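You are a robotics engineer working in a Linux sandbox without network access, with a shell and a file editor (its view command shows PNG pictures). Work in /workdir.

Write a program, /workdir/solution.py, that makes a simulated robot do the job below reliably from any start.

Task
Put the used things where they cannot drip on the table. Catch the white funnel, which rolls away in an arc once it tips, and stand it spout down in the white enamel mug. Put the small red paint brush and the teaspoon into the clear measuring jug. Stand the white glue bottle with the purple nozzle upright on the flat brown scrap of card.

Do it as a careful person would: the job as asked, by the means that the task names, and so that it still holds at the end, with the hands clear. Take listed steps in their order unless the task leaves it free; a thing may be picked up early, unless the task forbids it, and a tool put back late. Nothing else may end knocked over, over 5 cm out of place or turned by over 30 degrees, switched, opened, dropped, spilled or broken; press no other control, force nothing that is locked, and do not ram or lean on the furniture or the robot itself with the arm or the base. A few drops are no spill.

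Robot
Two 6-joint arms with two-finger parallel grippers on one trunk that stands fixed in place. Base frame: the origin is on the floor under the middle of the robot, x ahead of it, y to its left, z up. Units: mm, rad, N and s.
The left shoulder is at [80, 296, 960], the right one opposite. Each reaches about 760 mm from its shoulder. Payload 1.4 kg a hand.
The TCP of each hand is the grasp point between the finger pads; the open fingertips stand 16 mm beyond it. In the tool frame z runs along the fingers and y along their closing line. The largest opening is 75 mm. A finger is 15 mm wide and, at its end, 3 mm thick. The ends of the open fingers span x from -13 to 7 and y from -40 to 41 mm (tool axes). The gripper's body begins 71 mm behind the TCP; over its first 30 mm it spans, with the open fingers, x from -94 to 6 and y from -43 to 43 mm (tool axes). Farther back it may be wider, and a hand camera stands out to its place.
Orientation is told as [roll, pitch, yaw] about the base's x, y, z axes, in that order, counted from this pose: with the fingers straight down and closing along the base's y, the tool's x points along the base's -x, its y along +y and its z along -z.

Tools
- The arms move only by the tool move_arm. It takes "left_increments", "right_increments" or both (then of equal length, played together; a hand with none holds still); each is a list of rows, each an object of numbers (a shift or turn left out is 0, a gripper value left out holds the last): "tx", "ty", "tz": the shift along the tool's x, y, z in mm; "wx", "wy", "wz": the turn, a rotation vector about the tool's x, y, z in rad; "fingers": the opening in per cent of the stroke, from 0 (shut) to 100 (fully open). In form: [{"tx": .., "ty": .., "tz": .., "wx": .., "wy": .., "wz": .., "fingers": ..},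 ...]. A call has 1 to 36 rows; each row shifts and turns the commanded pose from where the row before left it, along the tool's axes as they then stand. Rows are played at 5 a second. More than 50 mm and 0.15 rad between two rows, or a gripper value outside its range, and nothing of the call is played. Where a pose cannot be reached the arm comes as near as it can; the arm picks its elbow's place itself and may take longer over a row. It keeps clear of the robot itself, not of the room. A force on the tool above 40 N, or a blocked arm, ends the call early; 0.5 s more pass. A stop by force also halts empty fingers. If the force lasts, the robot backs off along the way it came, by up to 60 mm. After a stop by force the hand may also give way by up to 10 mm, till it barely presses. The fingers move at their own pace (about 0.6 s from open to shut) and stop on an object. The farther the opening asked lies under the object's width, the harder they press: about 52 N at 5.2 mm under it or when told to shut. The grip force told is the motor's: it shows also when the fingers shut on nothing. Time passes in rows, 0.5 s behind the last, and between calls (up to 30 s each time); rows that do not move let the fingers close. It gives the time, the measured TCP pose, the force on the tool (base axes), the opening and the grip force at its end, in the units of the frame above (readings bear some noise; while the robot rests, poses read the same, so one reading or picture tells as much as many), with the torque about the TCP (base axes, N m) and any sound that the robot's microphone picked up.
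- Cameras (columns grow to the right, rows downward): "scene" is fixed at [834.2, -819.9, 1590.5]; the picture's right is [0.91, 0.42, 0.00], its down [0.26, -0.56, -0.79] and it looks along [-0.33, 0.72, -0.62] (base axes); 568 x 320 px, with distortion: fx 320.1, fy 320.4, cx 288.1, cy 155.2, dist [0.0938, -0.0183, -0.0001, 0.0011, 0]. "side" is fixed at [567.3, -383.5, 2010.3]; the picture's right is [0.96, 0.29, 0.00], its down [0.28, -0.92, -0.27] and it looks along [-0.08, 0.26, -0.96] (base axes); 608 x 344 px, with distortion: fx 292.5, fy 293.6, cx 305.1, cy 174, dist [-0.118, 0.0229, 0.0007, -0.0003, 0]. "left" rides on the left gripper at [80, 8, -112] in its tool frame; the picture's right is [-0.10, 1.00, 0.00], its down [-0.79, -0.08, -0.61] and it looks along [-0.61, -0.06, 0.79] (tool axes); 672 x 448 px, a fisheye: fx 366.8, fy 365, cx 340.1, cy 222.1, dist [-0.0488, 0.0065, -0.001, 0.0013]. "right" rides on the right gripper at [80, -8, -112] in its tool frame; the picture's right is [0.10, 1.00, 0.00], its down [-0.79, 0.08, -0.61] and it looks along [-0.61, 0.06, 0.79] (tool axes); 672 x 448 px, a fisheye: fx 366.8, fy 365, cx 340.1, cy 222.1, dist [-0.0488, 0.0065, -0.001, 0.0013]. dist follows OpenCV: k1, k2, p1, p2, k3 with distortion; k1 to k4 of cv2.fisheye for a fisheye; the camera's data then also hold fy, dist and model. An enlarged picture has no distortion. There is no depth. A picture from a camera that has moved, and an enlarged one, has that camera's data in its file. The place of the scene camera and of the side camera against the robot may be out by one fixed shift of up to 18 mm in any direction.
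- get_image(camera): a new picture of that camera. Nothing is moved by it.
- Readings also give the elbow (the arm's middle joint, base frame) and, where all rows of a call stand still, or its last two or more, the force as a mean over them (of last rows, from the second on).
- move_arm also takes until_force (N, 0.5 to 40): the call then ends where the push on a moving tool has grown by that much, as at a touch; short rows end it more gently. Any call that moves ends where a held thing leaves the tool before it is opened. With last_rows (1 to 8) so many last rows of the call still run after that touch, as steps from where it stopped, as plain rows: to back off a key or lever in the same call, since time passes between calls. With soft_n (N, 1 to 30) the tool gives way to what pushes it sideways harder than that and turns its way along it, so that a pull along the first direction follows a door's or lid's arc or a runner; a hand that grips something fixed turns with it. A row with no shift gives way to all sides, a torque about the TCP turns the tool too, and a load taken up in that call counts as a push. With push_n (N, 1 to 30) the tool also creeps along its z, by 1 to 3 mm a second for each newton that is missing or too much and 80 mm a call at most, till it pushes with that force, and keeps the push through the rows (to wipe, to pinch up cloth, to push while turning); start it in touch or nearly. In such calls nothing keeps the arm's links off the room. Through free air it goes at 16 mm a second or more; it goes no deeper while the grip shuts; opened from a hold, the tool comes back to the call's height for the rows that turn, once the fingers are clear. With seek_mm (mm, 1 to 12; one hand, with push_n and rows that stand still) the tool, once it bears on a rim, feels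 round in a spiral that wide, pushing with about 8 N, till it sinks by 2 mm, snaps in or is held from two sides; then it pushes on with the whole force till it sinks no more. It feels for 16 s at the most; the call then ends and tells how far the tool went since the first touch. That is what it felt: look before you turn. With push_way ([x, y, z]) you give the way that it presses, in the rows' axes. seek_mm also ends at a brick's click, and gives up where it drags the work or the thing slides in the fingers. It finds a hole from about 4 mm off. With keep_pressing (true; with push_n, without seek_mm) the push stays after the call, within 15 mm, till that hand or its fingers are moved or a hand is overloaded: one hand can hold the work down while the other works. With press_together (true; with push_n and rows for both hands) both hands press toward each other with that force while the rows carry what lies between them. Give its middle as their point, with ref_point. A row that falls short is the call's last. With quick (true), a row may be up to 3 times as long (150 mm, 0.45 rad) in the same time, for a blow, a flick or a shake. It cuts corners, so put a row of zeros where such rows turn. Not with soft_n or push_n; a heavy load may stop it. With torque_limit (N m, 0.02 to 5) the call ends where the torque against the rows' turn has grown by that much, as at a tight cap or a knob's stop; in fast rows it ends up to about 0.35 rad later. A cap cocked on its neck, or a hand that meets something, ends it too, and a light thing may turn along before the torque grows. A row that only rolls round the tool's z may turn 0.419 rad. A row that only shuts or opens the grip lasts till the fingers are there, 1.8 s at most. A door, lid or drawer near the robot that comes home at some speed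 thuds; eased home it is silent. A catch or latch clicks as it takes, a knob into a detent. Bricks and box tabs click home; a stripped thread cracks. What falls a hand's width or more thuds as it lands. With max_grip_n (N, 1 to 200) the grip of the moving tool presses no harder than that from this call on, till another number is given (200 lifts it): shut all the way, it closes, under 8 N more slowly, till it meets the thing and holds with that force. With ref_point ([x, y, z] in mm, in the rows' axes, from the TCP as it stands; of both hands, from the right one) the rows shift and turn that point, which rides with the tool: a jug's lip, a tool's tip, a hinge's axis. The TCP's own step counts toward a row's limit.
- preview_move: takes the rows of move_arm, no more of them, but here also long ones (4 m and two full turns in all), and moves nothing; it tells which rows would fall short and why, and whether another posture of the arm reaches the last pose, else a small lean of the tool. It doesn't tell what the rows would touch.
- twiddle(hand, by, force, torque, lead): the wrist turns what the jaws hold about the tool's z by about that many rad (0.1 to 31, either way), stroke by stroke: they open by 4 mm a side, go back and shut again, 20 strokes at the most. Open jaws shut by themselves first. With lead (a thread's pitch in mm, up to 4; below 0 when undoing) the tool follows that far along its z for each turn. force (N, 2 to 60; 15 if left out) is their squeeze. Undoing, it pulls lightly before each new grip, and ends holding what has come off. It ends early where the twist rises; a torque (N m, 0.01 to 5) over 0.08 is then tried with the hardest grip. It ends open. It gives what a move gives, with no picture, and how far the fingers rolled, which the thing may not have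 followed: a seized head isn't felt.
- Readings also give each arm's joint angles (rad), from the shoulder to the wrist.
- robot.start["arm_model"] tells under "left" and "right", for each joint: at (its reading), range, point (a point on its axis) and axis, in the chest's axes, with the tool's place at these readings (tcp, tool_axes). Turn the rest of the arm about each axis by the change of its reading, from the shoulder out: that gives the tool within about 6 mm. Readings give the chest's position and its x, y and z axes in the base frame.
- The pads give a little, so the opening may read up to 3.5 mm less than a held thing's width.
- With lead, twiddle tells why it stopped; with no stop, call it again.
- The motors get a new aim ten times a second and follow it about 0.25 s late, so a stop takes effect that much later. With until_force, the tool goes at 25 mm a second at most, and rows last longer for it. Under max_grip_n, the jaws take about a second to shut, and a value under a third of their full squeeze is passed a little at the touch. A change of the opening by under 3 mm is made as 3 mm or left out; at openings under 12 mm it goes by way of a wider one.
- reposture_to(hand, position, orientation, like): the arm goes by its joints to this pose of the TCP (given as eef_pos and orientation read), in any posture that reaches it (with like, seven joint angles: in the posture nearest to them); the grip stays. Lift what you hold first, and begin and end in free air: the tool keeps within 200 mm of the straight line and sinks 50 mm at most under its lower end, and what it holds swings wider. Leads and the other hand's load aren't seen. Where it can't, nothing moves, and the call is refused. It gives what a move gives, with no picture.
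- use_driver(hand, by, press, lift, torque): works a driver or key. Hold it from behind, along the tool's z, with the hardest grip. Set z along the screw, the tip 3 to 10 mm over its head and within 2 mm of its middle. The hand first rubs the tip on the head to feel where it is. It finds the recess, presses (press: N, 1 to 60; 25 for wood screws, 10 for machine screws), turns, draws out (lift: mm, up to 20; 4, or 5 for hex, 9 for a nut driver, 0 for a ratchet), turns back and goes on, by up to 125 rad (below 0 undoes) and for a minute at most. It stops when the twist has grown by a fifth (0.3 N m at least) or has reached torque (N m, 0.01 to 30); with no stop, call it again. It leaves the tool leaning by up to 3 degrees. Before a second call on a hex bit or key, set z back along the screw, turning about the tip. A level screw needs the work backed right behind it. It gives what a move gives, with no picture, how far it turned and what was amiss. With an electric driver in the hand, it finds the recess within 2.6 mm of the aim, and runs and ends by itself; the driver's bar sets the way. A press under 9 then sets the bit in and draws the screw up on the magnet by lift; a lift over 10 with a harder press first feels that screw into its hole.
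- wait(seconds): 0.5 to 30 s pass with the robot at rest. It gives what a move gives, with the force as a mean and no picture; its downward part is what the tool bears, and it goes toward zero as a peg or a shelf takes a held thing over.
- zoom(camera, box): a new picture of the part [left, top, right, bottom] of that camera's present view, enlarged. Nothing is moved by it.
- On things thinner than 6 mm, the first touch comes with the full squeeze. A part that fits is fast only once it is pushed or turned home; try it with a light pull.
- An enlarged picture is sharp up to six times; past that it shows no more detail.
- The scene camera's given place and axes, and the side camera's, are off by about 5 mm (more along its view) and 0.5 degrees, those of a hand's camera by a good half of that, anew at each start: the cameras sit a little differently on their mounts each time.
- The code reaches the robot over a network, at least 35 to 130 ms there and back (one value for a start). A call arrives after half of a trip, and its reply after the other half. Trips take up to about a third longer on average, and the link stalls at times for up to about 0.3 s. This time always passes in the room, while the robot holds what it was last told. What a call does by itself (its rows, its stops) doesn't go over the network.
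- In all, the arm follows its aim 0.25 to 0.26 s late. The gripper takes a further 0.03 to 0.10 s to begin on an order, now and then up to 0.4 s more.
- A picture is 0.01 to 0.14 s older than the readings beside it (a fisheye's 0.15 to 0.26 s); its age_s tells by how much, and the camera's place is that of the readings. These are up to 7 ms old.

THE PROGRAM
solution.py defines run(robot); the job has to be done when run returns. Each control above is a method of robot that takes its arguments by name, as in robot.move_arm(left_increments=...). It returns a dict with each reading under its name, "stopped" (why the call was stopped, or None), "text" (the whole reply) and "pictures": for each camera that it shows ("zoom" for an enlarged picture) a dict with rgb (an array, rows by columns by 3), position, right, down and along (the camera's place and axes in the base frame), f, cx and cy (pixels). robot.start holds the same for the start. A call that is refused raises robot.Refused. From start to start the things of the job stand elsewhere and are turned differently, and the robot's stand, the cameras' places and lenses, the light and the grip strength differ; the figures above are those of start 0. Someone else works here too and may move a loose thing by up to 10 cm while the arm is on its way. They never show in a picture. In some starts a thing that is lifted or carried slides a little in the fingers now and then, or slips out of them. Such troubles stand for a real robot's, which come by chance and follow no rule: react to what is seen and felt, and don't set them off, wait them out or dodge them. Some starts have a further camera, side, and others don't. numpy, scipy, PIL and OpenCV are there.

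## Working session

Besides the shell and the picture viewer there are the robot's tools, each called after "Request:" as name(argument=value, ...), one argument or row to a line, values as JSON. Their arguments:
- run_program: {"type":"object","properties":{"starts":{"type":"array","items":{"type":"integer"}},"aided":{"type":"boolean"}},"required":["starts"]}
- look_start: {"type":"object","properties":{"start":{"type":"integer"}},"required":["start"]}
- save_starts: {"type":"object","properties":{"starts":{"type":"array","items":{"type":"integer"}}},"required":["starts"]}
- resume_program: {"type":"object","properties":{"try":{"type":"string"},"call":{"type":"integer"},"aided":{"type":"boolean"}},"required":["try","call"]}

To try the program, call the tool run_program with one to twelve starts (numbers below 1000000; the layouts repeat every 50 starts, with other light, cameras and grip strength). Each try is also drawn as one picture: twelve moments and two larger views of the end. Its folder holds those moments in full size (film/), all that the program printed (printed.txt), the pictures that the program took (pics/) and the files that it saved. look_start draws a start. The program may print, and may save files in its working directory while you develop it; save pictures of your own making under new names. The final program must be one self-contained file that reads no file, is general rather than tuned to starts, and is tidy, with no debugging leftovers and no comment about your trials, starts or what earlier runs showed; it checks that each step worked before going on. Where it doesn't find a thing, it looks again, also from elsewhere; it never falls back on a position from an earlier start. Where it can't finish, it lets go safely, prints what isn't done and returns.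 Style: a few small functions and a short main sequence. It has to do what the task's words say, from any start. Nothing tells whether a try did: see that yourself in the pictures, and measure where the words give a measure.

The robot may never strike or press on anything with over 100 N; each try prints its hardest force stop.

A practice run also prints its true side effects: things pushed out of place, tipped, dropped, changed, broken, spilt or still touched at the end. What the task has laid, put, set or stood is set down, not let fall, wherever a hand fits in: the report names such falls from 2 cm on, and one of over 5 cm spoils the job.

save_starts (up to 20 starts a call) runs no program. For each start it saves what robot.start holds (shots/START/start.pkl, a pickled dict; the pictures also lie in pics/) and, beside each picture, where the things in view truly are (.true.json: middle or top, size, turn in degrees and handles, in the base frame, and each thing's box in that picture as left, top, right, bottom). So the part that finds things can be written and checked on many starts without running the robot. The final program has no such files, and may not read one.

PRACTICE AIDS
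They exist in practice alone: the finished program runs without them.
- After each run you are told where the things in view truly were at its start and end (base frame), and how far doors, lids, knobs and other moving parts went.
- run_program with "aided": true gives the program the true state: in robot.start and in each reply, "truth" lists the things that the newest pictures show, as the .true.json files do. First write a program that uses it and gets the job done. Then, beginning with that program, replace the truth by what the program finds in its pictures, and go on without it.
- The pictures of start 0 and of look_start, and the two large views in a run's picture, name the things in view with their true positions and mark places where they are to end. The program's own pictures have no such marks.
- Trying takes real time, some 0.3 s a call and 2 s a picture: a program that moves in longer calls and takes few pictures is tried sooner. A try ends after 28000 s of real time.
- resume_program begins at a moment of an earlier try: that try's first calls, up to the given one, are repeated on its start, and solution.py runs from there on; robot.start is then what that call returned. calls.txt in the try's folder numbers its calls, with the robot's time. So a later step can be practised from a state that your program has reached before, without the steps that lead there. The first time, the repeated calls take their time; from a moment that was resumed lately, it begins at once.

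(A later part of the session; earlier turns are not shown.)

```bash
cd /workdir; wc -l solution.py; cut -c1-190 runs/014_start0/log.txt | grep -v "route\|own view" | head -330
```

```text
1399 solution.py
  84   58 survey dumped 1 24
  84   63    locate funnel 0.64 first 0.59 false 0.21 [588 -87.8 917] err [-1.5 0.7 0.5] true tilt 0 yaw -54.0 low 0
  84   65    locate mug 0.64 first 0.56 false 0.28 [620 214 921] err [1.9 -1.3 -0.0] true tilt 0 yaw 32.0 low 0
  84   70    locate jug 0.63 first 0.55 false 0.29 [682 -387 958] err [-3.6 -1.6 1.5] true tilt 0 yaw -26.0 low 0
  84   74    locate bottle 0.57 first 0.57 false 0.16 [438 321 955] err [2.4 -1.1 0.5] true tilt 0 yaw -177.0 low 0
  84   80    locate brush 0.64 first 0.64 false 0.29 [483 -416 887] err [-3.7 1.0 -0.5] true tilt 0 yaw 99.0 low 0
  84   84    locate spoon 0.55 first 0.55 false 0.33 [409 -121 887] err [1.2 -1.8 -0.6] true tilt 0 yaw 118.0 low 0
  84   88    locate card 0.64 first 0.64 false 0.22 [728 40.0 882] err [-0.8 -0.3 1.4] true tilt 0 yaw -90.0 low 0
  84   88 DELIVER funnel
  84   88 CHOOSE funnel
  84   89  plan funnel right by_spout 0 31.97 tool z [0.9 -0.1 -0.5] [0.3 1.0 -0.2] down [489 -6.9 1154] [-0.7 0.7 0.2]
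  84   89 TAKE ('right', 'by_spout', None)
 116   96     fingers r 60 60.00
 122  101   look 2 take sight 4 l [-1.7 0.1 3.9] r [-0.4 -2.4 -2.4]
 122  102    locate funnel 0.65  moved 0.6 err [-2.1 0.7 0.5] true tilt 0 yaw -54.0 low 0
 126  102     reach r [-2.0 0.0 -2.6] gap 3.3 bias [-0.2 0.7 -0.2 -0.1 0.4 -0.1]
 128  106   look 3 take sight 4 l [-2.8 0.7 3.5] r --
 128  106    locate funnel 0.60  moved 1.7 err [-1.5 -0.8 0.5] true tilt 0 yaw -54.0 low 0
 135  108     reach r [-0.3 -0.5 0.9] gap 1.1 bias [-0.0 0.6 -0.1 -0.0 -0.2 -0.4]
 136  109     fingers r 0 16.20
 136  109 LIFT
 139  111     reach r [0.9 1.6 1.8] gap 2.6 bias [0.2 -0.8 -0.7 -0.6 -0.4 0.3]
 142  116   look 4 deliver lift 4 l [-4.1 1.1 4.8] r [1.0 -0.7 -3.9]
 142  116    hold funnel w 16.20 m 0.65 change [1.2 -0.6 -1.3] [2.2 -0.5 0.9] err [-2.9 2.4 -0.7] true tilt 1 yaw -54.0 low 47 est tilt 179
 142  116 CARRY
 142  116  plan funnel right by_spout 0 32.00 tool z [0.9 -0.1 -0.5] [0.1 0.9 -0.4] down [479 0.4 1085] [-0.7 0.7 0.2]
 149  122     reach r [1.0 -0.0 -0.6] gap 1.2 bias [-0.2 1.0 -0.7 0.3 0.8 -0.0]
 152  126   look 5 carry check_way 4 l [-4.2 1.7 5.4] r [1.3 -3.0 -2.9]
 152  126    hold funnel w 16.20 m 0.58 change [-1.5 0.7 2.1] [0.0 1.1 0.4] err [-1.2 2.8 -0.7] true tilt 99 yaw 98.0 low 122 est tilt 80
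 155  128     reach r [-1.6 0.5 2.4] gap 2.9 bias [0.1 -0.7 -0.2 -0.3 -0.1 -0.2]
 155  128 HAND_OVER
 155  130  plan funnel left by_rim mug 22.93 tool z [0.9 -0.5 0.1] [0.5 -0.0 -0.9] down [612 210 887] [-0.0 0.0 1.0]
 155  130 TAKE ('left', 'by_rim', 'mug')
 158  131     fingers l 42 42.00
 164  138   look 6 take sight 4 l -- r [2.3 -4.5 -3.7]
 164  138    hold funnel w 16.20 m 0.53 change [-0.2 -0.7 0.5] [-0.5 -1.5 -0.2] err [-1.2 3.1 -2.0] true tilt 99 yaw 95.0 low 123 est tilt 81
 168  141     reach l [-0.7 1.7 -1.8] gap 2.6 bias [0.7 -0.0 -0.4 -0.0 -0.8 -0.4]
 171  145   look 7 take sight 4 l -- r [3.0 -4.8 -3.7]
 171  145    hold funnel w 16.20 m 0.60 change [1.0 0.7 2.0] [-0.4 0.7 0.0] err [-1.0 5.0 -1.3] true tilt 99 yaw 95.0 low 123 est tilt 80
 174  147     reach l [-1.0 -0.2 -0.3] gap 1.0 bias [0.2 0.4 -0.4 -0.3 -0.2 0.1]
 176  148     fingers l 0 6.60
 176  148 LET_GO
 177  149     fingers r 60 59.70
 186  159   look 8 deliver hand_over 4 l -- r [0.3 1.8 1.6]
 186  159    hold funnel w 6.60 m 0.52 change [-5.6 -2.3 0.3] [2.5 2.1 0.5] err [-2.5 2.4 -2.3] true tilt 105 yaw 88.0 low 114 est tilt 77
 186  159 CARRY
 186  160  plan funnel left by_rim mug 32.00 tool z [0.9 -0.5 0.1] [0.5 -0.2 -0.9] down [612 210 887] [-0.0 -0.0 1.0]
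 194  164     reach l [0.5 0.1 -0.0] gap 0.6 bias [0.5 0.6 -0.5 -0.3 -0.3 0.4]
 196  170   look 9 carry check_way 6 l [-1.8 -0.2 -2.3] r [0.5 1.8 1.0]
 196  170    hold funnel w 6.30 m 0.52 change [1.8 -0.2 -1.9] [0.7 -1.1 2.0] err [0.9 -2.0 -0.8] true tilt 178 yaw 98.0 low 95 est tilt 1
 196  170    locate mug 0.56  moved 0.9 err [2.0 -0.4 -0.0] true tilt 0 yaw 32.0 low 0
 200  172     reach l [-1.2 0.0 0.5] gap 1.3 bias [-0.1 0.1 0.4 -1.1 0.6 -0.1]
 200  172 SET_DOWN ('left', 'by_rim', 'mug')
 203  175     reach l [-0.3 -0.3 -0.7] gap 0.8 bias [-0.1 -0.5 -0.1 -0.5 0.2 0.2]
 206  181   look 10 set_down check_way 5 l [-1.9 0.7 -3.2] r [-1.3 1.3 2.1]
 206  181    hold funnel w 6.30 m 0.51 change [2.4 1.3 -0.3] [0.4 -0.5 2.3] err [0.6 -2.5 -0.1] true tilt 178 yaw 101.0 low 25 est tilt 2
 206  182    locate mug 0.45 first 0.45 false 0.16 moved 0.8 err [1.7 -1.1 -0.0] true tilt 0 yaw 32.0 low 0
 211  185     reach l [0.1 0.3 0.6] gap 0.7 bias [-0.0 -0.8 0.6 -1.2 0.3 -0.2]
 212  186 LET_GO
 213  186     fingers l 42 42.30
 223  193   look 11 deliver in_place 4 l [-1.8 0.3 3.9] r [-2.0 0.8 2.0]
 223  194 IN_PLACE funnel True best 0.50 err [1.8 -2.4 -0.3] true tilt 180 yaw 103.0 low 4 est tilt 1
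 226  203   look 12 run update 16 l [-3.4 0.7 4.7] r [-2.8 -0.2 3.1]
 226  203    locate jug 0.69  moved 0.7 err [-3.2 -2.2 1.5] true tilt 0 yaw -26.0 low 0
 226  203    locate bottle 0.61  moved 0.5 err [2.0 -0.9 0.5] true tilt 0 yaw -177.0 low 0
 226  203    locate brush 0.68  moved 0.3 err [-3.4 0.9 -0.5] true tilt 0 yaw 99.0 low 0
 226  203    locate spoon 0.60  moved 0.3 err [0.9 -1.7 -0.6] true tilt 0 yaw 118.0 low 0
 226  203    locate card 0.64  moved 0.0 err [-0.8 -0.3 1.4] true tilt 0 yaw -90.0 low 0
 226  203 DELIVER brush
 226  203 CHOOSE brush
 226  204  plan brush right by_handle jug 24.50 tool z [0.1 -0.0 -1.0] [0.7 -0.7 -0.3] down [657 -355 892] [0.2 -0.3 0.9]
 226  204 TAKE ('right', 'by_handle', 'jug')
 232  205     fingers r 55 54.60
 238  210   look 13 take sight 4 l [-3.2 1.2 4.1] r [4.6 0.2 1.8]
 238  210    locate brush 0.68  moved 0.6 err [-3.7 0.3 -0.5] true tilt 0 yaw 99.0 low 0
 242  211     reach r [0.7 -0.6 5.8] gap 5.9 bias [-0.1 -0.1 -0.5 0.1 -0.1 0.4]
 244  215   look 14 take sight 4 l [-3.9 1.3 4.8] r [4.8 0.3 1.3]
 244  215    locate brush 0.67  moved 1.2 err [-3.8 1.5 -0.5] true tilt 0 yaw 99.0 low 0
 251  218     reach r [-1.0 0.2 -3.5] gap 3.7 bias [0.2 2.2 0.1 -0.0 -0.4 -0.0]
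 252  219     fingers r 0 23.70
 252  219 LIFT
 256  222 !! TROUBLE in send : the right arm stopped: stopped in row 3 (right hand): the held thing left the tool; the commanded pose is now the measured one
 256  222 LET_GO
 257  222     fingers r 55 54.90
 266  233   look 15 run update 16 l [-3.7 2.0 5.0] r [0.8 1.5 0.9]
 266  234    locate jug 0.69  moved 0.1 err [-3.2 -2.3 1.5] true tilt 0 yaw -26.0 low 0
 266  234    locate bottle 0.61  moved 0.0 err [2.0 -0.9 0.5] true tilt 0 yaw -177.0 low 0
 266  234    locate brush 0.69  moved 8.1 err [-3.6 0.0 -0.5] true tilt 0 yaw 98.0 low 0
 266  234    locate spoon 0.61  moved 0.4 err [0.8 -1.3 -0.6] true tilt 0 yaw 118.0 low 0
 266  234    locate card 0.64  moved 0.0 err [-0.8 -0.3 1.4] true tilt 0 yaw -90.0 low 0
 266  234 DELIVER brush
 266  234 CHOOSE brush
 266  235  plan brush right by_handle jug 24.43 tool z [0.2 0.1 -1.0] [1.0 -0.1 -0.1] down [687 -384 892] [0.1 -0.0 1.0]
 266  235 TAKE ('right', 'by_handle', 'jug')
 271  236     fingers r 55 54.90
 277  242   look 16 take sight 4 l [-3.5 2.0 4.6] r [5.0 0.7 1.7]
 277  242    locate brush 0.69  moved 0.6 err [-3.8 0.6 -0.5] true tilt 0 yaw 98.0 low 0
 281  243     reach r [1.3 -0.2 6.4] gap 6.5 bias [0.2 -0.6 0.4 -0.5 0.2 0.2]
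 283  246   look 17 take sight 4 l [-3.6 2.3 5.0] r [4.3 -0.8 1.5]
 283  246    locate brush 0.68  moved 0.8 err [-3.6 1.4 -0.5] true tilt 0 yaw 98.0 low 0
 291  249     reach r [1.7 1.0 -4.3] gap 4.7 bias [1.1 3.2 0.1 -2.4 1.2 0.5]
 292  249     fingers r 0 24.00
 292  249 LIFT
 295  252     reach r [-2.9 -3.1 6.9] gap 8.1 bias [-0.1 -1.6 0.4 -0.4 0.5 -0.5]
 298  257   look 18 deliver lift 4 l [-3.3 1.6 4.5] r [5.0 0.1 1.2]
 298  257    hold brush w 24.00 m 0.68 change [2.8 0.5 0.9] [0.3 -1.5 2.6] err [-3.9 1.4 -0.4] true tilt 1 yaw 95.0 low 40 est tilt 90
 298  257 CARRY
 298  258  plan brush right by_handle jug 32.00 tool z [0.1 0.1 -1.0] [0.9 0.3 -0.2] down [654 -381 888] [0.1 0.0 1.0]
 309  264     reach r [0.9 -1.1 -8.9] gap 9.0 bias [0.3 -0.7 0.4 -0.6 0.2 -0.1]
 311  269   look 19 carry check_way 5 l [-3.0 1.9 4.2] r --
 311  269    hold brush w 23.70 m 0.67 change [2.4 -1.1 -0.3] [-0.3 -3.1 -0.5] err [-5.1 1.9 3.0] true tilt 86 yaw -171.0 low 170 est tilt 4
 311  269    locate jug 0.60  moved 0.3 err [-3.4 -2.2 1.5] true tilt 0 yaw -26.0 low 0
 320  274 !! TROUBLE in reach : something is in the way of the right arm
 320  274 CARRY
 320  274  plan brush right by_handle 50 31.97 tool z [0.9 0.3 -0.3] [0.2 0.1 -1.0] down [498 -326 888] [-0.3 -1.0 0.0]
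 329  280     reach r [1.3 -0.7 0.3] gap 1.4 bias [-0.1 0.2 0.2 -0.2 0.2 0.2]
 331  285   look 20 carry check_way 5 l [-3.2 1.5 4.6] r [4.5 -0.7 1.7]
 331  285    hold brush w 23.70 m 0.72 change [-2.3 0.2 1.8] [-0.0 -0.5 -0.3] err [-4.7 0.5 -0.5] true tilt 5 yaw 76.0 low 49 est tilt 90
 335  287     reach r [0.4 0.1 3.1] gap 3.2 bias [-0.0 -0.9 0.0 -0.3 0.6 0.1]
 335  287 SET_DOWN ('right', 'by_handle', None)
 337  289     reach r [0.7 -0.7 1.3] gap 1.7 bias [-0.1 -0.4 -0.1 -0.2 0.7 -0.0]
 340  295   look 21 set_down check_way 5 l [-3.2 1.8 4.7] r [4.9 -0.1 2.1]
 340  295    hold brush w 23.70 m 0.69 change [-0.0 -0.0 0.0] [-0.0 -0.0 -0.0] err [-4.3 0.7 -0.4] true tilt 5 yaw 76.0 low 18 est tilt 90
 343  297     reach r [0.1 0.1 -1.3] gap 1.3 bias [0.0 0.8 -0.1 -0.2 0.6 -0.3]
 345  298 LET_GO
 346  299     fingers r 55 54.60
 355  311   look 22 run update 16 l [-3.3 1.5 4.4] r [0.9 1.9 1.0]
 355  311    locate jug 0.69  moved 0.3 err [-3.6 -2.0 1.5] true tilt 0 yaw -26.0 low 0
 355  312    locate bottle 0.61  moved 0.0 err [2.0 -0.9 0.5] true tilt 0 yaw -177.0 low 0
 355  312    locate brush 0.67  moved 1.9 err [-3.9 -0.0 0.5] true tilt 0 yaw 76.0 low 0
 355  312    locate spoon 0.61  moved 0.0 err [0.8 -1.3 -0.6] true tilt 0 yaw 118.0 low 0
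 355  312    locate card 0.65  moved 0.0 err [-0.8 -0.3 1.4] true tilt 0 yaw -90.0 low 0
 355  312 DELIVER brush
 355  312 CHOOSE brush
 355  313  plan brush right by_handle jug 29.24 tool z [0.1 0.1 -1.0] [0.9 -0.4 -0.2] down [663 -390 888] [0.1 0.0 1.0]
 355  313 TAKE ('right', 'by_handle', 'jug')
 360  314     fingers r 55 54.60
 368  319   look 23 take sight 4 l [-3.3 1.8 4.8] r [5.3 0.6 1.3]
 368  319    locate brush 0.69  moved 1.0 err [-3.9 1.0 0.5] true tilt 0 yaw 76.0 low 0
 372  320     reach r [0.1 0.3 2.3] gap 2.3 bias [0.4 -0.1 0.3 -0.4 0.0 0.2]
 374  324   look 24 take sight 4 l [-3.7 2.1 5.4] r [4.8 -1.6 1.4]
 374  324    locate brush 0.70  moved 0.0 err [-3.9 1.0 0.5] true tilt 0 yaw 76.0 low 0
 382  326     reach r [-0.4 -0.5 -2.6] gap 2.7 bias [0.2 1.8 0.4 -0.6 -0.7 0.3]
 383  326     fingers r 0 23.70
 383  326 LIFT
 386  328     reach r [0.4 1.2 -1.4] gap 1.9 bias [-0.0 -0.7 -0.7 0.1 0.1 -0.3]
 389  332   look 25 deliver lift 4 l [-3.3 2.5 5.1] r [5.8 -1.2 1.7]
 389  332    hold brush w 23.70 m 0.72 change [1.2 0.1 2.6] [-0.3 -0.8 0.9] err [-4.7 1.0 -0.4] true tilt 1 yaw 74.0 low 48 est tilt 89
 389  332 CARRY
 389  333  plan brush right by_handle jug 32.00 tool z [0.1 0.1 -1.0] [0.9 0.4 -0.2] down [683 -373 888] [-0.0 0.0 1.0]
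 400  339     reach r [-1.7 0.7 5.0] gap 5.3 bias [-0.1 -1.3 -0.1 -1.0 0.2 -0.1]
 403  344   look 26 carry check_way 5 l [-3.4 1.9 4.9] r --
 403  344    hold brush w 23.70 m 0.64 change [1.8 -0.5 -0.6] [0.8 -3.8 0.3] err [-4.6 -0.3 4.5] true tilt 93 yaw 31.0 low 156 est tilt 4
 403  344    locate jug 0.62  moved 0.2 err [-3.6 -1.8 1.5] true tilt 0 yaw -26.0 low 0
 409  349 !! TROUBLE in reach : something is in the way of the right arm
 409  349 CARRY
 409  349  plan brush right by_handle 50 30.23 tool z [0.9 0.4 -0.3] [0.1 0.2 -1.0] down [499 -240 888] [-0.1 -1.0 0.0]
 421  357     reach r [1.3 -0.5 0.1] gap 1.4 bias [-0.0 0.3 -0.0 -0.2 0.0 0.4]
 423  362   look 27 carry check_way 5 l [-3.5 1.6 5.2] r [4.7 0.7 1.6]
 423  362    hold brush w 23.70 m 0.71 change [-1.3 0.3 0.9] [0.3 -3.2 -0.3] err [-3.7 1.1 -0.7] true tilt 4 yaw 84.0 low 43 est tilt 87
 426  364     reach r [0.5 0.2 1.2] gap 1.3 bias [-0.0 0.3 -0.0 0.0 1.1 -0.3]
 426  364 SET_DOWN ('right', 'by_handle', None)
 429  366     reach r [0.5 -1.2 1.2] gap 1.7 bias [-0.1 0.7 -0.2 -0.1 0.8 -0.2]
 432  371   look 28 set_down check_way 5 l [-3.1 1.0 4.2] r [5.0 -0.4 1.9]
 432  371    hold brush w 23.70 m 0.68 change [0.0 -0.0 0.0] [-0.0 -0.0 -0.0] err [-3.6 0.8 -1.1] true tilt 3 yaw 83.0 low 19 est tilt 90
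 435  373     reach r [0.1 -0.0 0.6] gap 0.6 bias [0.1 0.2 0.8 -1.0 0.6 0.3]
 436  373 LET_GO
 438  374     fingers r 55 54.60
 447  386   look 29 run update 16 l [-3.6 2.3 4.8] r [-0.4 1.5 2.2]
 447  387    locate jug 0.69  moved 0.0 err [-3.6 -1.8 1.5] true tilt 0 yaw -26.0 low 0
 447  387    locate bottle 0.61  moved 0.0 err [2.0 -0.9 0.5] true tilt 0 yaw -177.0 low 0
 447  387    locate brush 0.69  moved 1.7 err [-3.3 -0.9 0.5] true tilt 0 yaw 84.0 low 0
 447  387    locate spoon 0.60  moved 0.0 err [0.8 -1.3 -0.6] true tilt 0 yaw 118.0 low 0
 447  387    locate card 0.65  moved 0.0 err [-0.8 -0.3 1.4] true tilt 0 yaw -90.0 low 0
 447  387 DELIVER brush
 447  387 CHOOSE brush
 447  388  plan brush right by_handle jug 29.33 tool z [0.1 0.1 -1.0] [0.9 -0.4 -0.2] down [684 -390 888] [0.0 0.0 1.0]
 447  388 TAKE ('right', 'by_handle', 'jug')
 452  389     fingers r 55 54.60
 459  396   look 30 take sight 4 l [-3.4 2.0 5.0] r [4.8 -1.9 1.4]
 459  400    locate brush 0.72 first 0.12 false 0.44 moved 63.1 err [-4.4 -0.1 -0.5] true tilt 0 yaw 71.0 low 0
 459  400 !! TROUBLE in take : the brush has moved
 459  400 LET_GO
 465  402     fingers r 55 54.60
 474  414   look 31 run update 16 l [-2.9 1.7 4.2] r [1.2 1.1 0.9]
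 474  414    locate jug 0.69  moved 0.0 err [-3.6 -1.8 1.5] true tilt 0 yaw -26.0 low 0
 474  414    locate bottle 0.61  moved 0.0 err [2.0 -0.9 0.5] true tilt 0 yaw -177.0 low 0
 474  414    locate brush 0.73  moved 0.0 err [-4.4 -0.1 -0.5] true tilt 0 yaw 71.0 low 0
 474  415    locate spoon 0.60  moved 0.0 err [0.8 -1.3 -0.6] true tilt 0 yaw 118.0 low 0
 474  415    locate card 0.64  moved 0.0 err [-0.8 -0.3 1.4] true tilt 0 yaw -90.0 low 0
 474  415 DELIVER brush
 474  415 CHOOSE brush
 474  416  plan brush right by_handle jug 29.30 tool z [0.1 0.1 -1.0] [0.9 0.3 -0.2] down [670 -375 888] [0.0 0.0 1.0]
 474  416 TAKE ('right', 'by_handle', 'jug')
 480  417     fingers r 55 54.60
 487  423   look 32 take sight 4 l [-3.3 2.0 4.1] r [3.6 -1.4 2.0]
 487  423    locate brush 0.72  moved 0.0 err [-4.4 -0.1 -0.5] true tilt 0 yaw 71.0 low 0
 491  425     reach r [1.6 0.5 7.2] gap 7.4 bias [0.3 -0.7 0.1 -0.4 0.4 0.3]
 493  429   look 33 take sight 4 l [-3.5 2.3 5.0] r [3.3 -2.7 2.1]
 493  429    locate brush 0.73  moved 0.6 err [-4.7 0.4 -0.5] true tilt 0 yaw 71.0 low 0
 501  432     reach r [-0.0 0.3 -3.3] gap 3.3 bias [0.6 1.8 0.3 -1.2 0.1 0.2]
 502  432     fingers r 0 24.00
 502  432 LIFT
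 505  435     reach r [-1.6 -1.2 -2.1] gap 2.9 bias [-0.2 -1.5 0.8 -0.6 -0.0 -0.1]
 508  439   look 34 deliver lift 4 l [-3.6 2.2 5.0] r [3.9 -1.9 1.8]
 508  439    hold brush w 24.00 m 0.73 change [3.9 0.2 1.2] [-0.4 -0.7 3.3] err [-5.2 0.0 0.2] true tilt 0 yaw 68.0 low 51 est tilt 90
 508  439 CARRY
 508  440  plan brush right by_handle jug 32.00 tool z [0.1 0.1 -1.0] [1.0 -0.2 -0.2] down [696 -388 888] [0.0 0.0 1.0]
 520  446     reach r [-0.3 -1.0 -0.8] gap 1.4 bias [0.3 -2.0 1.2 -1.7 -0.2 -0.5]
 523  450   look 35 carry check_way 5 l [-3.2 1.8 4.4] r --
 523  450    hold brush w 23.70 m 0.63 change [3.2 -0.5 -0.0] [0.8 -1.9 -0.8] err [-5.2 0.4 3.1] true tilt 92 yaw -34.0 low 162 est tilt 2
 523  450    locate jug 0.58  moved 1.0 err [-3.1 -2.7 1.5] true tilt 0 yaw -26.0 low 0
 526  452     reach r [0.5 -1.4 -9.1] gap 9.2 bias [0.0 -2.4 5.1 -2.9 -0.1 -0.1]
 526  452 SET_DOWN ('right', 'by_handle', 'jug')
 532  455     reach r [3.6 -0.1 -8.9] gap 9.6 bias [0.1 0.5 -0.3 -0.6 -0.3 -0.2]
 534  460   look 36 set_down check_way 5 l [-3.0 2.0 4.1] r --
 534  460    hold brush w 23.70 m 0.52 change [-3.2 0.1 1.2] [0.4 -0.7 0.1] err [-4.1 -2.7 3.9] true tilt 91 yaw 1.0 low 36 est tilt 2
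 534  460    locate jug 0.52  moved 0.6 err [-3.4 -2.2 1.5] true tilt 0 yaw -26.0 low 0
 539  462     reach r [-0.7 0.1 1.2] gap 1.4 bias [0.0 0.3 0.4 -1.1 0.0 -0.5]
 540  463 LET_GO
 541  463     fingers r 55 54.60
 550  469   look 37 deliver in_place 4 l [-3.2 2.0 4.1] r [0.7 1.3 0.7]
 550  469 IN_PLACE brush True best 0.50 err [-4.8 0.4 2.4] true tilt 79 yaw 169.0 low 3 est tilt 12
 553  477   look 38 run update 16 l [-2.8 1.6 3.8] r [0.2 1.2 0.3]
 553  477    locate jug 0.68  moved 0.2 err [-3.5 -2.0 1.5] true tilt 0 yaw -26.0 low 0
 553  477    locate bottle 0.61  moved 0.1 err [2.0 -0.8 0.5] true tilt 0 yaw -177.0 low 0
 553  477    locate spoon 0.61  moved 0.0 err [0.8 -1.3 -0.6] true tilt 0 yaw 118.0 low 0
 553  477    locate card 0.64  moved 0.0 err [-0.8 -0.3 1.4] true tilt 0 yaw -90.0 low 0
 553  477 DELIVER spoon
 553  477 CHOOSE spoon
 553  479  plan spoon right by_handle jug 24.30 tool z [-0.1 0.3 -0.9] [0.8 0.1 -0.6] down [637 -375 888] [0.3 0.0 0.9]
 553  479 TAKE ('right', 'by_handle', 'jug')
 559  480     fingers r 32 31.80
 565  485   look 39 take sight 4 l [-3.1 2.0 4.2] r [6.5 -3.6 1.3]
 565  485    locate spoon 0.59  moved 1.9 err [0.5 0.6 -0.6] true tilt 0 yaw 118.0 low 0
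 569  486     reach r [-1.1 -0.6 2.1] gap 2.4 bias [0.3 -1.2 0.9 -0.6 0.2 0.0]
 571  489   look 40 take sight 4 l [-3.1 2.3 4.0] r [6.8 -4.2 0.5]
 571  489    locate spoon 0.61  moved 3.1 err [-1.4 3.0 -0.6] true tilt 0 yaw 118.0 low 0
 578  491     reach r [0.6 -0.2 -1.6] gap 1.7 bias [0.1 0.7 -0.4 -0.6 0.2 0.1]
 579  491     fingers r 0 7.80
 579  491 LIFT
 582  493     reach r [-1.4 0.1 -1.7] gap 2.2 bias [0.2 -1.2 0.4 -0.4 0.2 0.3]
 584  497   look 41 deliver lift 4 l [-3.0 2.3 4.2] r [6.8 -4.5 0.0]
 584  497    hold spoon w 7.80 m 0.66 change [0.8 -0.5 1.9] [0.0 -0.2 0.8] err [-2.2 4.7 -2.2] true tilt 4 yaw 118.0 low 50 est tilt 90
 584  497 CARRY
 584  498  plan spoon right by_handle jug 29.92 tool z [-0.1 0.3 -0.9] [0.8 -0.0 -0.5] down [662 -382 890] [0.2 -0.0 1.0]
 594  502     reach r [0.6 -0.3 1.5] gap 1.7 bias [0.3 -0.1 0.5 -1.3 -0.4 -0.3]
 597  507   look 42 carry check_way 5 l [-2.9 2.1 4.1] r --
 597  507    hold spoon w 7.80 m 0.34 0.38 0.30 0.33 0.28 0.28 0.17 0.22 0.17 change [-1.4 0.4 7.1] [-0.5 7.9 0.2] err [-3.2 1.6 -4.2] true tilt 91 yaw -28.0 low 166 est tilt 7
 597  507    locate jug 0.64  moved 0.5 err [-3.9 -1.8 1.5] true tilt 0 yaw -26.0 low 0
 597  507  plan spoon right by_handle jug 28.49 tool z [0.9 -0.0 -0.3] [0.9 0.2 -0.5] down [660 -372 892] [0.3 0.1 1.0]
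 601  510     reach r [0.1 0.3 1.3] gap 1.4 bias [-0.0 -1.7 1.5 -1.5 -0.0 -0.5]
 604  514   look 43 carry check_way 5 l [-2.7 1.8 3.8] r --
 604  514    hold spoon w 7.80 m 0.45 0.31 0.28 0.27 0.25 0.25 0.22 0.24 0.15 change [-2.1 0.3 -3.9] [0.2 -0.9 1.4] err [-6.1 1.4 -0.1] true tilt 99 yaw -20.0 low 168 est tilt 5
 604  514    locate jug 0.64  moved 0.0 err [-3.9 -1.8 1.5] true tilt 0 yaw -26.0 low 0
 607  516     reach r [2.9 0.4 -10.4] gap 10.8 bias [0.4 0.3 -0.3 0.2 -0.7 -0.6]
 607  516 SET_DOWN ('right', 'by_handle', 'jug')
 612  518     reach r [0.3 -0.5 0.6] gap 0.9 bias [0.2 0.5 -0.8 0.5 -0.4 -0.3]
 614  522   look 44 set_down check_way 5 l [-3.2 2.2 4.2] r [-0.2 0.8 -1.7]
 614  522    hold spoon w 7.80 m 0.36 0.34 0.31 0.25 0.26 0.23 0.18 0.42 0.19 change [0.1 0.2 3.5] [-0.6 -2.5 -1.5] err [-1.2 6.0 -5.0] true tilt 83 yaw -151.0 low 28 est tilt 12
 614  523    locate jug 0.56  moved 0.7 err [-3.3 -2.2 1.5] true tilt 0 yaw -26.0 low 0
 617  524     reach r [0.3 0.0 -0.4] gap 1.0 bias [0.2 0.5 -0.8 0.4 -0.3 0.1]
 618  524 LET_GO
 620  525     fingers r 32 31.80
 628  530   look 45 deliver in_place 4 l [-2.9 2.0 3.7] r [1.1 1.8 0.9]
 632  538   look 46 deliver in_place 16 l [-2.5 1.7 3.1] r [0.3 2.2 0.5]
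 632  541 IN_PLACE spoon True best 0.41 err [-2.6 -6.4 5.2] true tilt 66 yaw -170.0 low 0 est tilt 26
 640  550   look 47 run update 16 l [-2.2 1.4 2.8] r [2.0 2.2 -0.4]
 640  550    locate bottle 0.61  moved 0.7 err [2.2 -1.4 0.5] true tilt 0 yaw -177.0 low 0
 640  550    locate card 0.64  moved 0.0 err [-0.8 -0.3 1.4] true tilt 0 yaw -90.0 low 0
 640  550 DELIVER bottle
 640  550 CHOOSE bottle
 640  551  plan bottle left by_body card 30.70 tool z [1.0 0.0 -0.3] [0.9 -0.3 -0.3] down [728 38.1 883] [0.0 0.0 1.0]
 640  552  plan bottle left by_cap card 25.78 tool z [1.0 0.0 -0.1] [0.9 -0.5 -0.1] down [728 39.6 883] [0.0 0.0 1.0]
 640  553  plan bottle right by_cap card 25.82 tool z [0.3 0.9 0.0] [0.9 0.4 0.0] down [728 39.1 883] [0.0 0.0 1.0]
 640  553 TAKE ('left', 'by_body', 'card')
 647  554     fingers l 75 75.00
 652  558   look 48 take sight 4 l -- r [3.3 2.1 -1.6]
 652  558    locate bottle 0.52  moved 1.3 err [2.8 -2.6 0.5] true tilt 0 yaw -177.0 low 0
 655  559     reach l [-1.0 -0.5 -0.2] gap 1.1 bias [-0.1 0.2 0.1 -0.8 0.1 -0.2]
 658  562   look 49 take sight 4 l -- r [2.1 2.3 -1.9]
 658  562    locate bottle 0.51  moved 0.8 err [2.2 -2.0 0.5] true tilt 0 yaw -177.0 low 0
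 661  564     reach l [-0.8 0.3 -0.2] gap 0.9 bias [0.2 0.4 -0.2 -0.5 0.0 -0.5]
 663  564     fingers l 0 40.50
 663  564 LIFT
 666  566     reach l [1.9 1.3 4.0] gap 4.6 bias [0.6 -1.1 -1.1 -3.6 -0.4 -0.1]
 669  570   look 50 deliver lift 4 l -- r [1.2 1.8 -1.0]
 669  570    hold bottle w 40.20 m 0.42 0.42 0.40 0.25 0.29 0.26 0.29 0.22 0.11 change [4.8 0.1 -3.4] [0.1 -2.6 0.1] err [2.7 -1.2 1.2] true tilt 2 yaw -179.0 low 41 est tilt 1
 669  570 CARRY
 669  571  plan bottle left by_body card 31.10 tool z [0.9 0.0 -0.3] [0.9 -0.3 -0.4] down [728 42.7 883] [0.0 0.0 1.0]
 680  577     reach l [0.0 -0.3 3.9] gap 3.9 bias [0.2 -2.7 1.4 -4.5 -0.2 -0.1]
 683  581   look 51 carry check_way 5 l -- r [0.9 1.9 -0.4]
 683  581    hold bottle w 40.20 m 0.47 0.47 0.45 0.36 0.31 0.24 0.18 0.22 0.16 change [10.7 -0.1 -6.3] [-0.0 0.5 -0.2] err [-0.3 -1.1 -1.1] true tilt 5 yaw 159.0 low 49 est tilt 4
 683  584    locate card 0.49 first 0.49 false 0.36 moved 0.2 err [-1.0 -0.2 1.4] true tilt 0 yaw -90.0 low 0
 683  584  plan bottle left by_body card 25.91 tool z [0.9 -0.4 -0.3] [0.9 -0.3 -0.3] down [725 63.8 883] [-0.0 0.0 1.0]
 690  588     reach l [0.0 -0.4 -0.2] gap 0.4 bias [0.6 -3.2 0.8 -4.2 -0.1 -0.4]
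 692  592   look 52 carry check_way 5 l -- r [-0.6 1.8 0.7]
 692  592    hold bottle w 40.20 m 0.47 0.46 0.47 0.34 0.33 0.25 0.19 0.18 0.20 change [0.9 1.2 -1.2] [1.2 -0.8 -0.9] err [-0.7 2.7 -1.6] true tilt 7 yaw 161.0 low 60 est tilt 7
 692  592    locate card 0.56  moved 0.5 err [-1.0 -0.7 1.4] true tilt 0 yaw -90.0 low 0
 696  594     reach l [-0.2 -3.0 -11.1] gap 11.5 bias [-0.0 -1.5 1.5 -4.4 0.4 0.0]
 696  594 SET_DOWN ('left', 'by_body', 'card')
 700  597 !! TROUBLE in reach : something is in the way of the left arm
 700  597 CARRY
 700  598  plan bottle left by_body 50 31.98 tool z [0.9 -0.3 -0.4] [0.9 -0.2 -0.4] down [481 215 881] [0.0 0.0 1.0]
 709  603     reach l [0.4 -1.3 2.9] gap 3.3 bias [0.3 -0.4 -0.8 -3.2 0.1 -0.3]
 712  607   look 53 carry check_way 5 l -- r [-0.5 1.8 0.8]
 712  607    hold bottle w 39.00 m 0.56 change [-2.3 0.5 -3.6] [-0.8 -6.1 -0.0] err [1.8 1.5 -0.6] true tilt 6 yaw 170.0 low 47 est tilt 6
 714  608     reach l [-0.5 -0.0 -1.1] gap 1.5 bias [0.5 -0.1 -1.5 -2.0 -0.5 -0.2]
 714  608 SET_DOWN ('left', 'by_body', None)
 717  609     reach l [-0.5 0.4 1.2] gap 1.4 bias [0.6 -0.3 -0.2 -3.1 -0.6 -0.1]
 719  613   look 54 set_down check_way 4 l -- r [-0.0 1.4 0.7]
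 719  613    hold bottle w 39.00 m 0.51 change [0.4 -0.2 0.8] [0.3 0.7 0.1] err [2.2 1.3 -0.3] true tilt 1 yaw 169.0 low 19 est tilt 1
 721  614     reach l [0.6 -0.0 -1.0] gap 1.2 bias [0.5 -0.1 -0.0 -3.7 -0.2 -0.2]
 723  615 LET_GO
 725  616     fingers l 75 75.00
 733  625   look 55 run update 16 l [-1.7 0.1 4.1] r [-0.7 0.9 1.7]
 733  625    locate bottle 0.59  moved 2.5 err [1.1 -1.4 1.5] true tilt 0 yaw 169.0 low 0
 733  628    locate card 0.64 first 0.19 false 0.38 moved 126.7 err [-1.0 1.2 1.4] true tilt 0 yaw -102.0 low 0
 733  628 DELIVER bottle
 733  628 CHOOSE bottle
 733  629  plan bottle left by_body card 31.14 tool z [0.9 -0.2 -0.3] [0.9 -0.3 -0.3] down [639 -50.7 883] [0.0 0.0 1.0]
 733  630  plan bottle left by_cap card 25.99 tool z [1.0 -0.2 0.0] [0.7 -0.7 0.0] down [639 -50.7 883] [0.0 0.0 1.0]
 733  631  plan bottle right by_cap card 25.98 tool z [0.9 0.5 0.0] [0.3 1.0 0.0] down [639 -50.8 883] [0.0 0.0 1.0]
 733  631 TAKE ('left', 'by_body', 'card')
 742  634     fingers l 75 75.00
 748  638   look 56 take sight 4 l -- r [-1.6 1.1 2.4]
 748  639    locate bottle 0.49 first 0.49 false 0.16 moved 0.4 err [1.4 -1.2 1.5] true tilt 0 yaw 169.0 low 0
 752  640     reach l [-1.4 0.6 -2.4] gap 2.8 bias [0.4 0.3 -0.3 0.0 -0.0 -0.1]
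 755  644   look 57 take sight 4 l -- r [-1.0 0.5 2.4]
 755  644    locate bottle 0.54  moved 0.3 err [1.2 -1.0 1.5] true tilt 0 yaw 169.0 low 0
```

```bash
cd /workdir; cut -c1-190 runs/014_start23/log.txt | grep -v "route\|own view\|locate \(card\|bottle\)" | sed -n '5,20p;75,175p'; grep SOUND runs/014*/log.txt | head
```

```text
  78   76    locate brush 0.67 first 0.67 false 0.37 [438 -424 887] err [-6.7 1.5 -0.5] true tilt 0 yaw -66.0 low 0
  78   80    locate spoon 0.61 first 0.61 false 0.36 [459 -232 887] err [-8.3 -0.3 -0.6] true tilt 0 yaw 173.0 low 0
  78   84 DELIVER funnel
  78   84 CHOOSE funnel
  78   86  plan funnel right by_spout 0 31.99 tool z [0.8 0.2 -0.5] [0.1 0.9 -0.4] down [473 -44.5 1141] [-0.7 0.7 0.2]
  78   86 TAKE ('right', 'by_spout', None)
 109   94     fingers r 60 60.00
 116  101   look 2 take sight 4 l [-3.1 -2.6 0.1] r [-1.9 -1.3 -1.3]
 116  102    locate funnel 0.70 first 0.10 false 0.18 moved 58.6 err [-7.1 -0.7 0.5] true tilt 0 yaw -105.0 low 0
 116  102 !! TROUBLE in take : the funnel has moved
 116  102 LET_GO
 118  103     fingers r 60 60.00
 126  114   look 3 run update 14 l [-3.7 -2.7 -0.5] r [-2.9 1.1 0.7]
 126  114    locate funnel 0.66  moved 0.0 err [-7.1 -0.7 0.5] true tilt 0 yaw -105.0 low 0
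 126  114    locate mug 0.62  moved 0.8 err [-8.1 -3.9 -0.0] true tilt 0 yaw -97.0 low 0
 126  115    locate jug 0.59  moved 0.3 err [-9.2 0.1 1.5] true tilt 0 yaw -178.0 low 0
 216  208    locate mug 0.45 first 0.45 false 0.17 moved 0.1 err [-8.2 -3.3 -0.0] true tilt 0 yaw -97.0 low 0
 220  210     reach l [0.1 -0.1 1.4] gap 1.4 bias [-0.1 -0.9 0.3 -0.8 0.2 0.0]
 221  211 LET_GO
 222  211     fingers l 42 42.30
 231  217   look 14 deliver in_place 4 l [-3.4 -2.2 -0.7] r [-4.3 1.6 0.7]
 231  218 IN_PLACE funnel True best 0.52 err [-7.5 -2.4 0.1] true tilt 180 yaw -31.0 low 4 est tilt 0
 234  225   look 15 run update 14 l [-4.5 -2.3 -0.4] r [-3.7 2.3 -0.7]
 234  225    locate jug 0.58  moved 0.1 err [-9.1 0.1 1.5] true tilt 0 yaw -178.0 low 0
 234  225    locate brush 0.69  moved 1.1 err [-6.9 1.5 -0.5] true tilt 0 yaw -66.0 low 0
 234  225    locate spoon 0.65  moved 0.2 err [-6.8 -0.8 -0.6] true tilt 0 yaw 173.0 low 0
 234  225 DELIVER brush
 234  225 CHOOSE brush
 234  227  plan brush right by_handle jug 29.69 tool z [0.2 -0.4 -0.9] [0.8 -0.3 -0.5] down [700 -286 888] [0.1 0.1 1.0]
 234  227 TAKE ('right', 'by_handle', 'jug')
 238  228     fingers r 55 55.40
 246  233   look 16 take sight 4 l [-3.1 -2.4 -2.0] r [2.1 0.9 0.5]
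 246  233    locate brush 0.71  moved 0.9 err [-6.3 1.0 -0.5] true tilt 0 yaw -66.0 low 0
 249  234     reach r [0.1 0.5 2.1] gap 2.2 bias [-0.2 0.6 -0.3 0.2 -0.0 0.2]
 251  238   look 17 take sight 4 l [-3.8 -2.5 -1.9] r [2.6 2.1 0.0]
 251  238    locate brush 0.71  moved 0.2 err [-6.3 0.7 -0.5] true tilt 0 yaw -66.0 low 0
 254  239     reach r [1.2 0.5 -1.0] gap 1.7 bias [-0.3 0.9 -0.4 0.1 0.2 -0.1]
 255  239     fingers r 0 23.60
 255  239 LIFT
 258  242     reach r [-0.7 -1.7 -0.2] gap 1.9 bias [-0.5 -0.3 -0.9 -0.1 -0.1 -0.3]
 260  247   look 18 deliver lift 4 l [-3.3 -2.6 -2.6] r [1.9 2.4 -0.3]
 260  247    hold brush w 23.60 m 0.70 change [2.1 0.4 -1.1] [0.2 -0.9 -0.1] err [-6.7 1.2 0.9] true tilt 1 yaw -65.0 low 48 est tilt 89
 260  247 CARRY
 260  248  plan brush right by_handle jug 31.58 tool z [0.2 -0.4 -0.9] [0.9 0.0 -0.4] down [675 -268 888] [0.0 0.0 1.0]
 270  254     reach r [-0.8 0.0 -0.9] gap 1.2 bias [-0.3 2.4 -4.1 1.7 0.2 0.4]
 272  259   look 19 carry check_way 5 l [-3.6 -2.8 -2.8] r --
 272  259    hold brush w 23.60 m 0.66 change [-0.6 0.2 0.3] [0.8 1.1 0.1] err [-6.3 -1.3 4.0] true tilt 94 yaw 0.0 low 162 est tilt 4
 272  259    locate jug 0.57  moved 0.8 err [-9.8 0.5 1.5] true tilt 0 yaw -178.0 low 0
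 275  261     reach r [-0.8 0.3 1.1] gap 1.4 bias [-0.2 0.4 -2.7 0.3 0.5 -0.1]
 275  261 SET_DOWN ('right', 'by_handle', 'jug')
 280  264     reach r [-0.1 0.3 0.2] gap 0.5 bias [-0.0 0.6 -1.1 0.3 -0.0 -0.0]
 282  269   look 20 set_down check_way 5 l [-2.4 -2.9 -4.0] r --
 282  269    hold brush w 23.60 m 0.46 0.38 0.47 0.39 0.24 0.26 0.15 0.30 0.22 change [0.1 0.3 0.3] [0.6 -0.6 0.3] err [-5.6 -0.9 4.0] true tilt 91 yaw 40.0 low 24 est tilt 1
 282  269    locate jug 0.52  moved 0.8 err [-9.0 0.4 1.5] true tilt 0 yaw -178.0 low 0
 286  272     reach r [0.5 -0.6 3.2] gap 3.3 bias [-0.1 1.0 -1.7 0.2 0.3 -0.3]
 288  273 LET_GO
 288  274     fingers r 55 54.60
 296  280   look 21 deliver in_place 4 l [-2.9 -3.4 -3.3] r [-2.9 1.2 1.6]
 300  288   look 22 deliver in_place 14 l [-2.4 -4.0 -4.2] r [-3.4 1.9 0.7]
 300  294 IN_PLACE brush True best 0.46 err [-5.5 -1.7 -0.2] true tilt 106 yaw 3.0 low 3 est tilt 16
 308  303   look 23 run update 14 l [-3.3 -3.7 -3.4] r [-3.3 1.3 -0.3]
 308  303    locate jug 0.58  moved 0.1 err [-9.1 0.4 1.5] true tilt 0 yaw -178.0 low 0
 308  303    locate spoon 0.65  moved 0.1 err [-6.8 -0.9 -0.6] true tilt 0 yaw 173.0 low 0
 308  303 DELIVER spoon
 308  303 CHOOSE spoon
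 308  306  plan spoon right by_handle 50 24.32 tool z [0.6 -0.0 -0.8] [0.2 -0.5 -0.8] down [450 -107 888] [0.3 -1.0 0.0]
 308  306 TAKE ('right', 'by_handle', None)
 314  308     fingers r 32 31.60
 319  313   look 24 take sight 4 l [-3.1 -3.2 -3.1] r [-1.2 0.1 0.9]
 319  313    locate spoon 0.67  moved 2.9 err [-4.0 -0.2 -0.6] true tilt 0 yaw 173.0 low 0
 322  314     reach r [-3.8 -0.5 -1.2] gap 4.0 bias [-0.3 0.7 -0.9 0.4 0.5 -0.7]
 325  317   look 25 take sight 4 l [-3.5 -2.7 -2.6] r [-1.0 0.6 0.6]
 325  317    locate spoon 0.72  moved 1.6 err [-4.6 -1.6 -0.6] true tilt 0 yaw 173.0 low 0
 331  320     reach r [-3.2 -0.3 -2.0] gap 3.8 bias [-0.0 1.4 0.0 1.4 0.2 0.4]
 332  320     fingers r 0 1.30
 332  320 !! TROUBLE in take : the fingers missed the spoon
 332  320 LET_GO
 333  320     fingers r 32 32.40
 341  329   look 26 run update 14 l [-3.8 -3.0 -2.4] r [-3.2 2.7 2.4]
 341  329    locate jug 0.59  moved 0.6 err [-8.9 -0.2 1.5] true tilt 0 yaw -178.0 low 0
 341  329    locate spoon 0.57  moved 6.7 err [-8.6 -0.4 -0.6] true tilt 18 yaw 174.0 low -4
 341  329 DELIVER spoon
 341  329 CHOOSE spoon
 341  332  plan spoon right by_handle 50 24.33 tool z [0.6 -0.1 -0.8] [0.3 0.5 -0.8] down [440 -515 888] [0.4 0.9 0.0]
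 341  332 TAKE ('right', 'by_handle', None)
 346  333     fingers r 32 32.40
 352  337   look 27 take sight 4 l [-3.7 -3.3 -2.8] r [-1.3 1.8 1.1]
 352  337    locate spoon 0.63  moved 1.8 err [-8.1 1.5 -0.6] true tilt 18 yaw 174.0 low -4
 355  338     reach r [-4.5 -1.0 -1.8] gap 5.0 bias [-0.3 0.7 -0.4 0.2 0.6 -0.3]
 357  341   look 28 take sight 4 l [-3.6 -3.0 -2.6] r [-1.5 2.3 0.7]
 357  341    locate spoon 0.70  moved 1.9 err [-6.5 0.1 -0.6] true tilt 18 yaw 174.0 low -4
 364  344     reach r [-2.3 -0.5 -1.9] gap 3.1 bias [-0.3 1.7 0.2 -0.3 -0.7 -0.1]
 365  345     fingers r 0 7.60
 365  345 LIFT
 368  347     reach r [-1.4 0.9 -1.6] gap 2.3 bias [0.1 -0.7 -0.7 0.1 -0.2 0.2]
 370  351   look 29 deliver lift 4 l [-4.0 -2.8 -2.2] r [-1.3 0.5 -0.2]
 370  351    hold spoon w 7.60 m 0.68 change [0.9 1.3 1.9] [1.0 3.1 0.8] err [-7.3 0.6 -0.4] true tilt 13 yaw 170.0 low 47 est tilt 93
 370  351 CARRY
 370  352  plan spoon right by_handle 50 29.77 tool z [0.6 -0.1 -0.8] [0.3 0.6 -0.8] down [434 -514 888] [0.4 0.9 0.0]
 376  356     reach r [1.6 -0.4 0.4] gap 1.7 bias [-0.1 1.3 -1.6 0.6 0.7 -0.3]
 379  360   look 30 carry check_way 5 l [-3.3 -2.7 -2.9] r [1.4 0.1 0.3]
 379  360    hold spoon w 7.60 m 0.69 change [0.4 -0.6 -0.2] [0.5 -0.5 -0.6] err [-7.3 -1.4 -0.1] true tilt 12 yaw -114.0 low 42 est tilt 90
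 380  361     reach r [-0.7 0.6 0.5] gap 1.1 bias [0.1 1.1 -1.5 0.7 0.3 -0.3]
 380  361 SET_DOWN ('right', 'by_handle', None)
 382  362     reach r [-0.9 -0.4 -0.7] gap 1.3 bias [0.1 0.9 -1.2 0.5 -0.3 -0.1]
 384  366   look 31 set_down check_way 4 l [-2.7 -2.9 -3.8] r [1.7 -0.2 -0.4]
 384  366    hold spoon w 7.60 m 0.61 change [-1.5 0.7 -5.1] [0.1 -3.5 -0.6] err [-7.1 -1.3 1.9] true tilt 12 yaw -114.0 low 12 est tilt 86
 388  368     reach r [-0.5 -0.4 1.2] gap 1.4 bias [0.2 0.9 -0.8 0.6 -0.6 0.3]
 390  369 LET_GO
 391  370     fingers r 32 31.60
 399  381   look 32 run update 14 l [-3.0 -3.1 -4.0] r [-3.1 1.6 2.0]
 399  381    locate jug 0.59  moved 0.0 err [-8.9 -0.2 1.5] true tilt 0 yaw -178.0 low 0
 399  381    locate spoon 0.61  moved 1.0 err [-6.4 -1.6 0.4] true tilt 18 yaw -114.0 low -4
 399  381 DELIVER spoon
 399  381 CHOOSE spoon
 399  384  plan spoon right by_handle jug 12.20 tool z [-0.0 -0.4 -0.9] [0.8 -0.2 -0.5] down [683 -294 908] [0.2 0.2 0.9]
 399  384 TAKE ('right', 'by_handle', 'jug')
```

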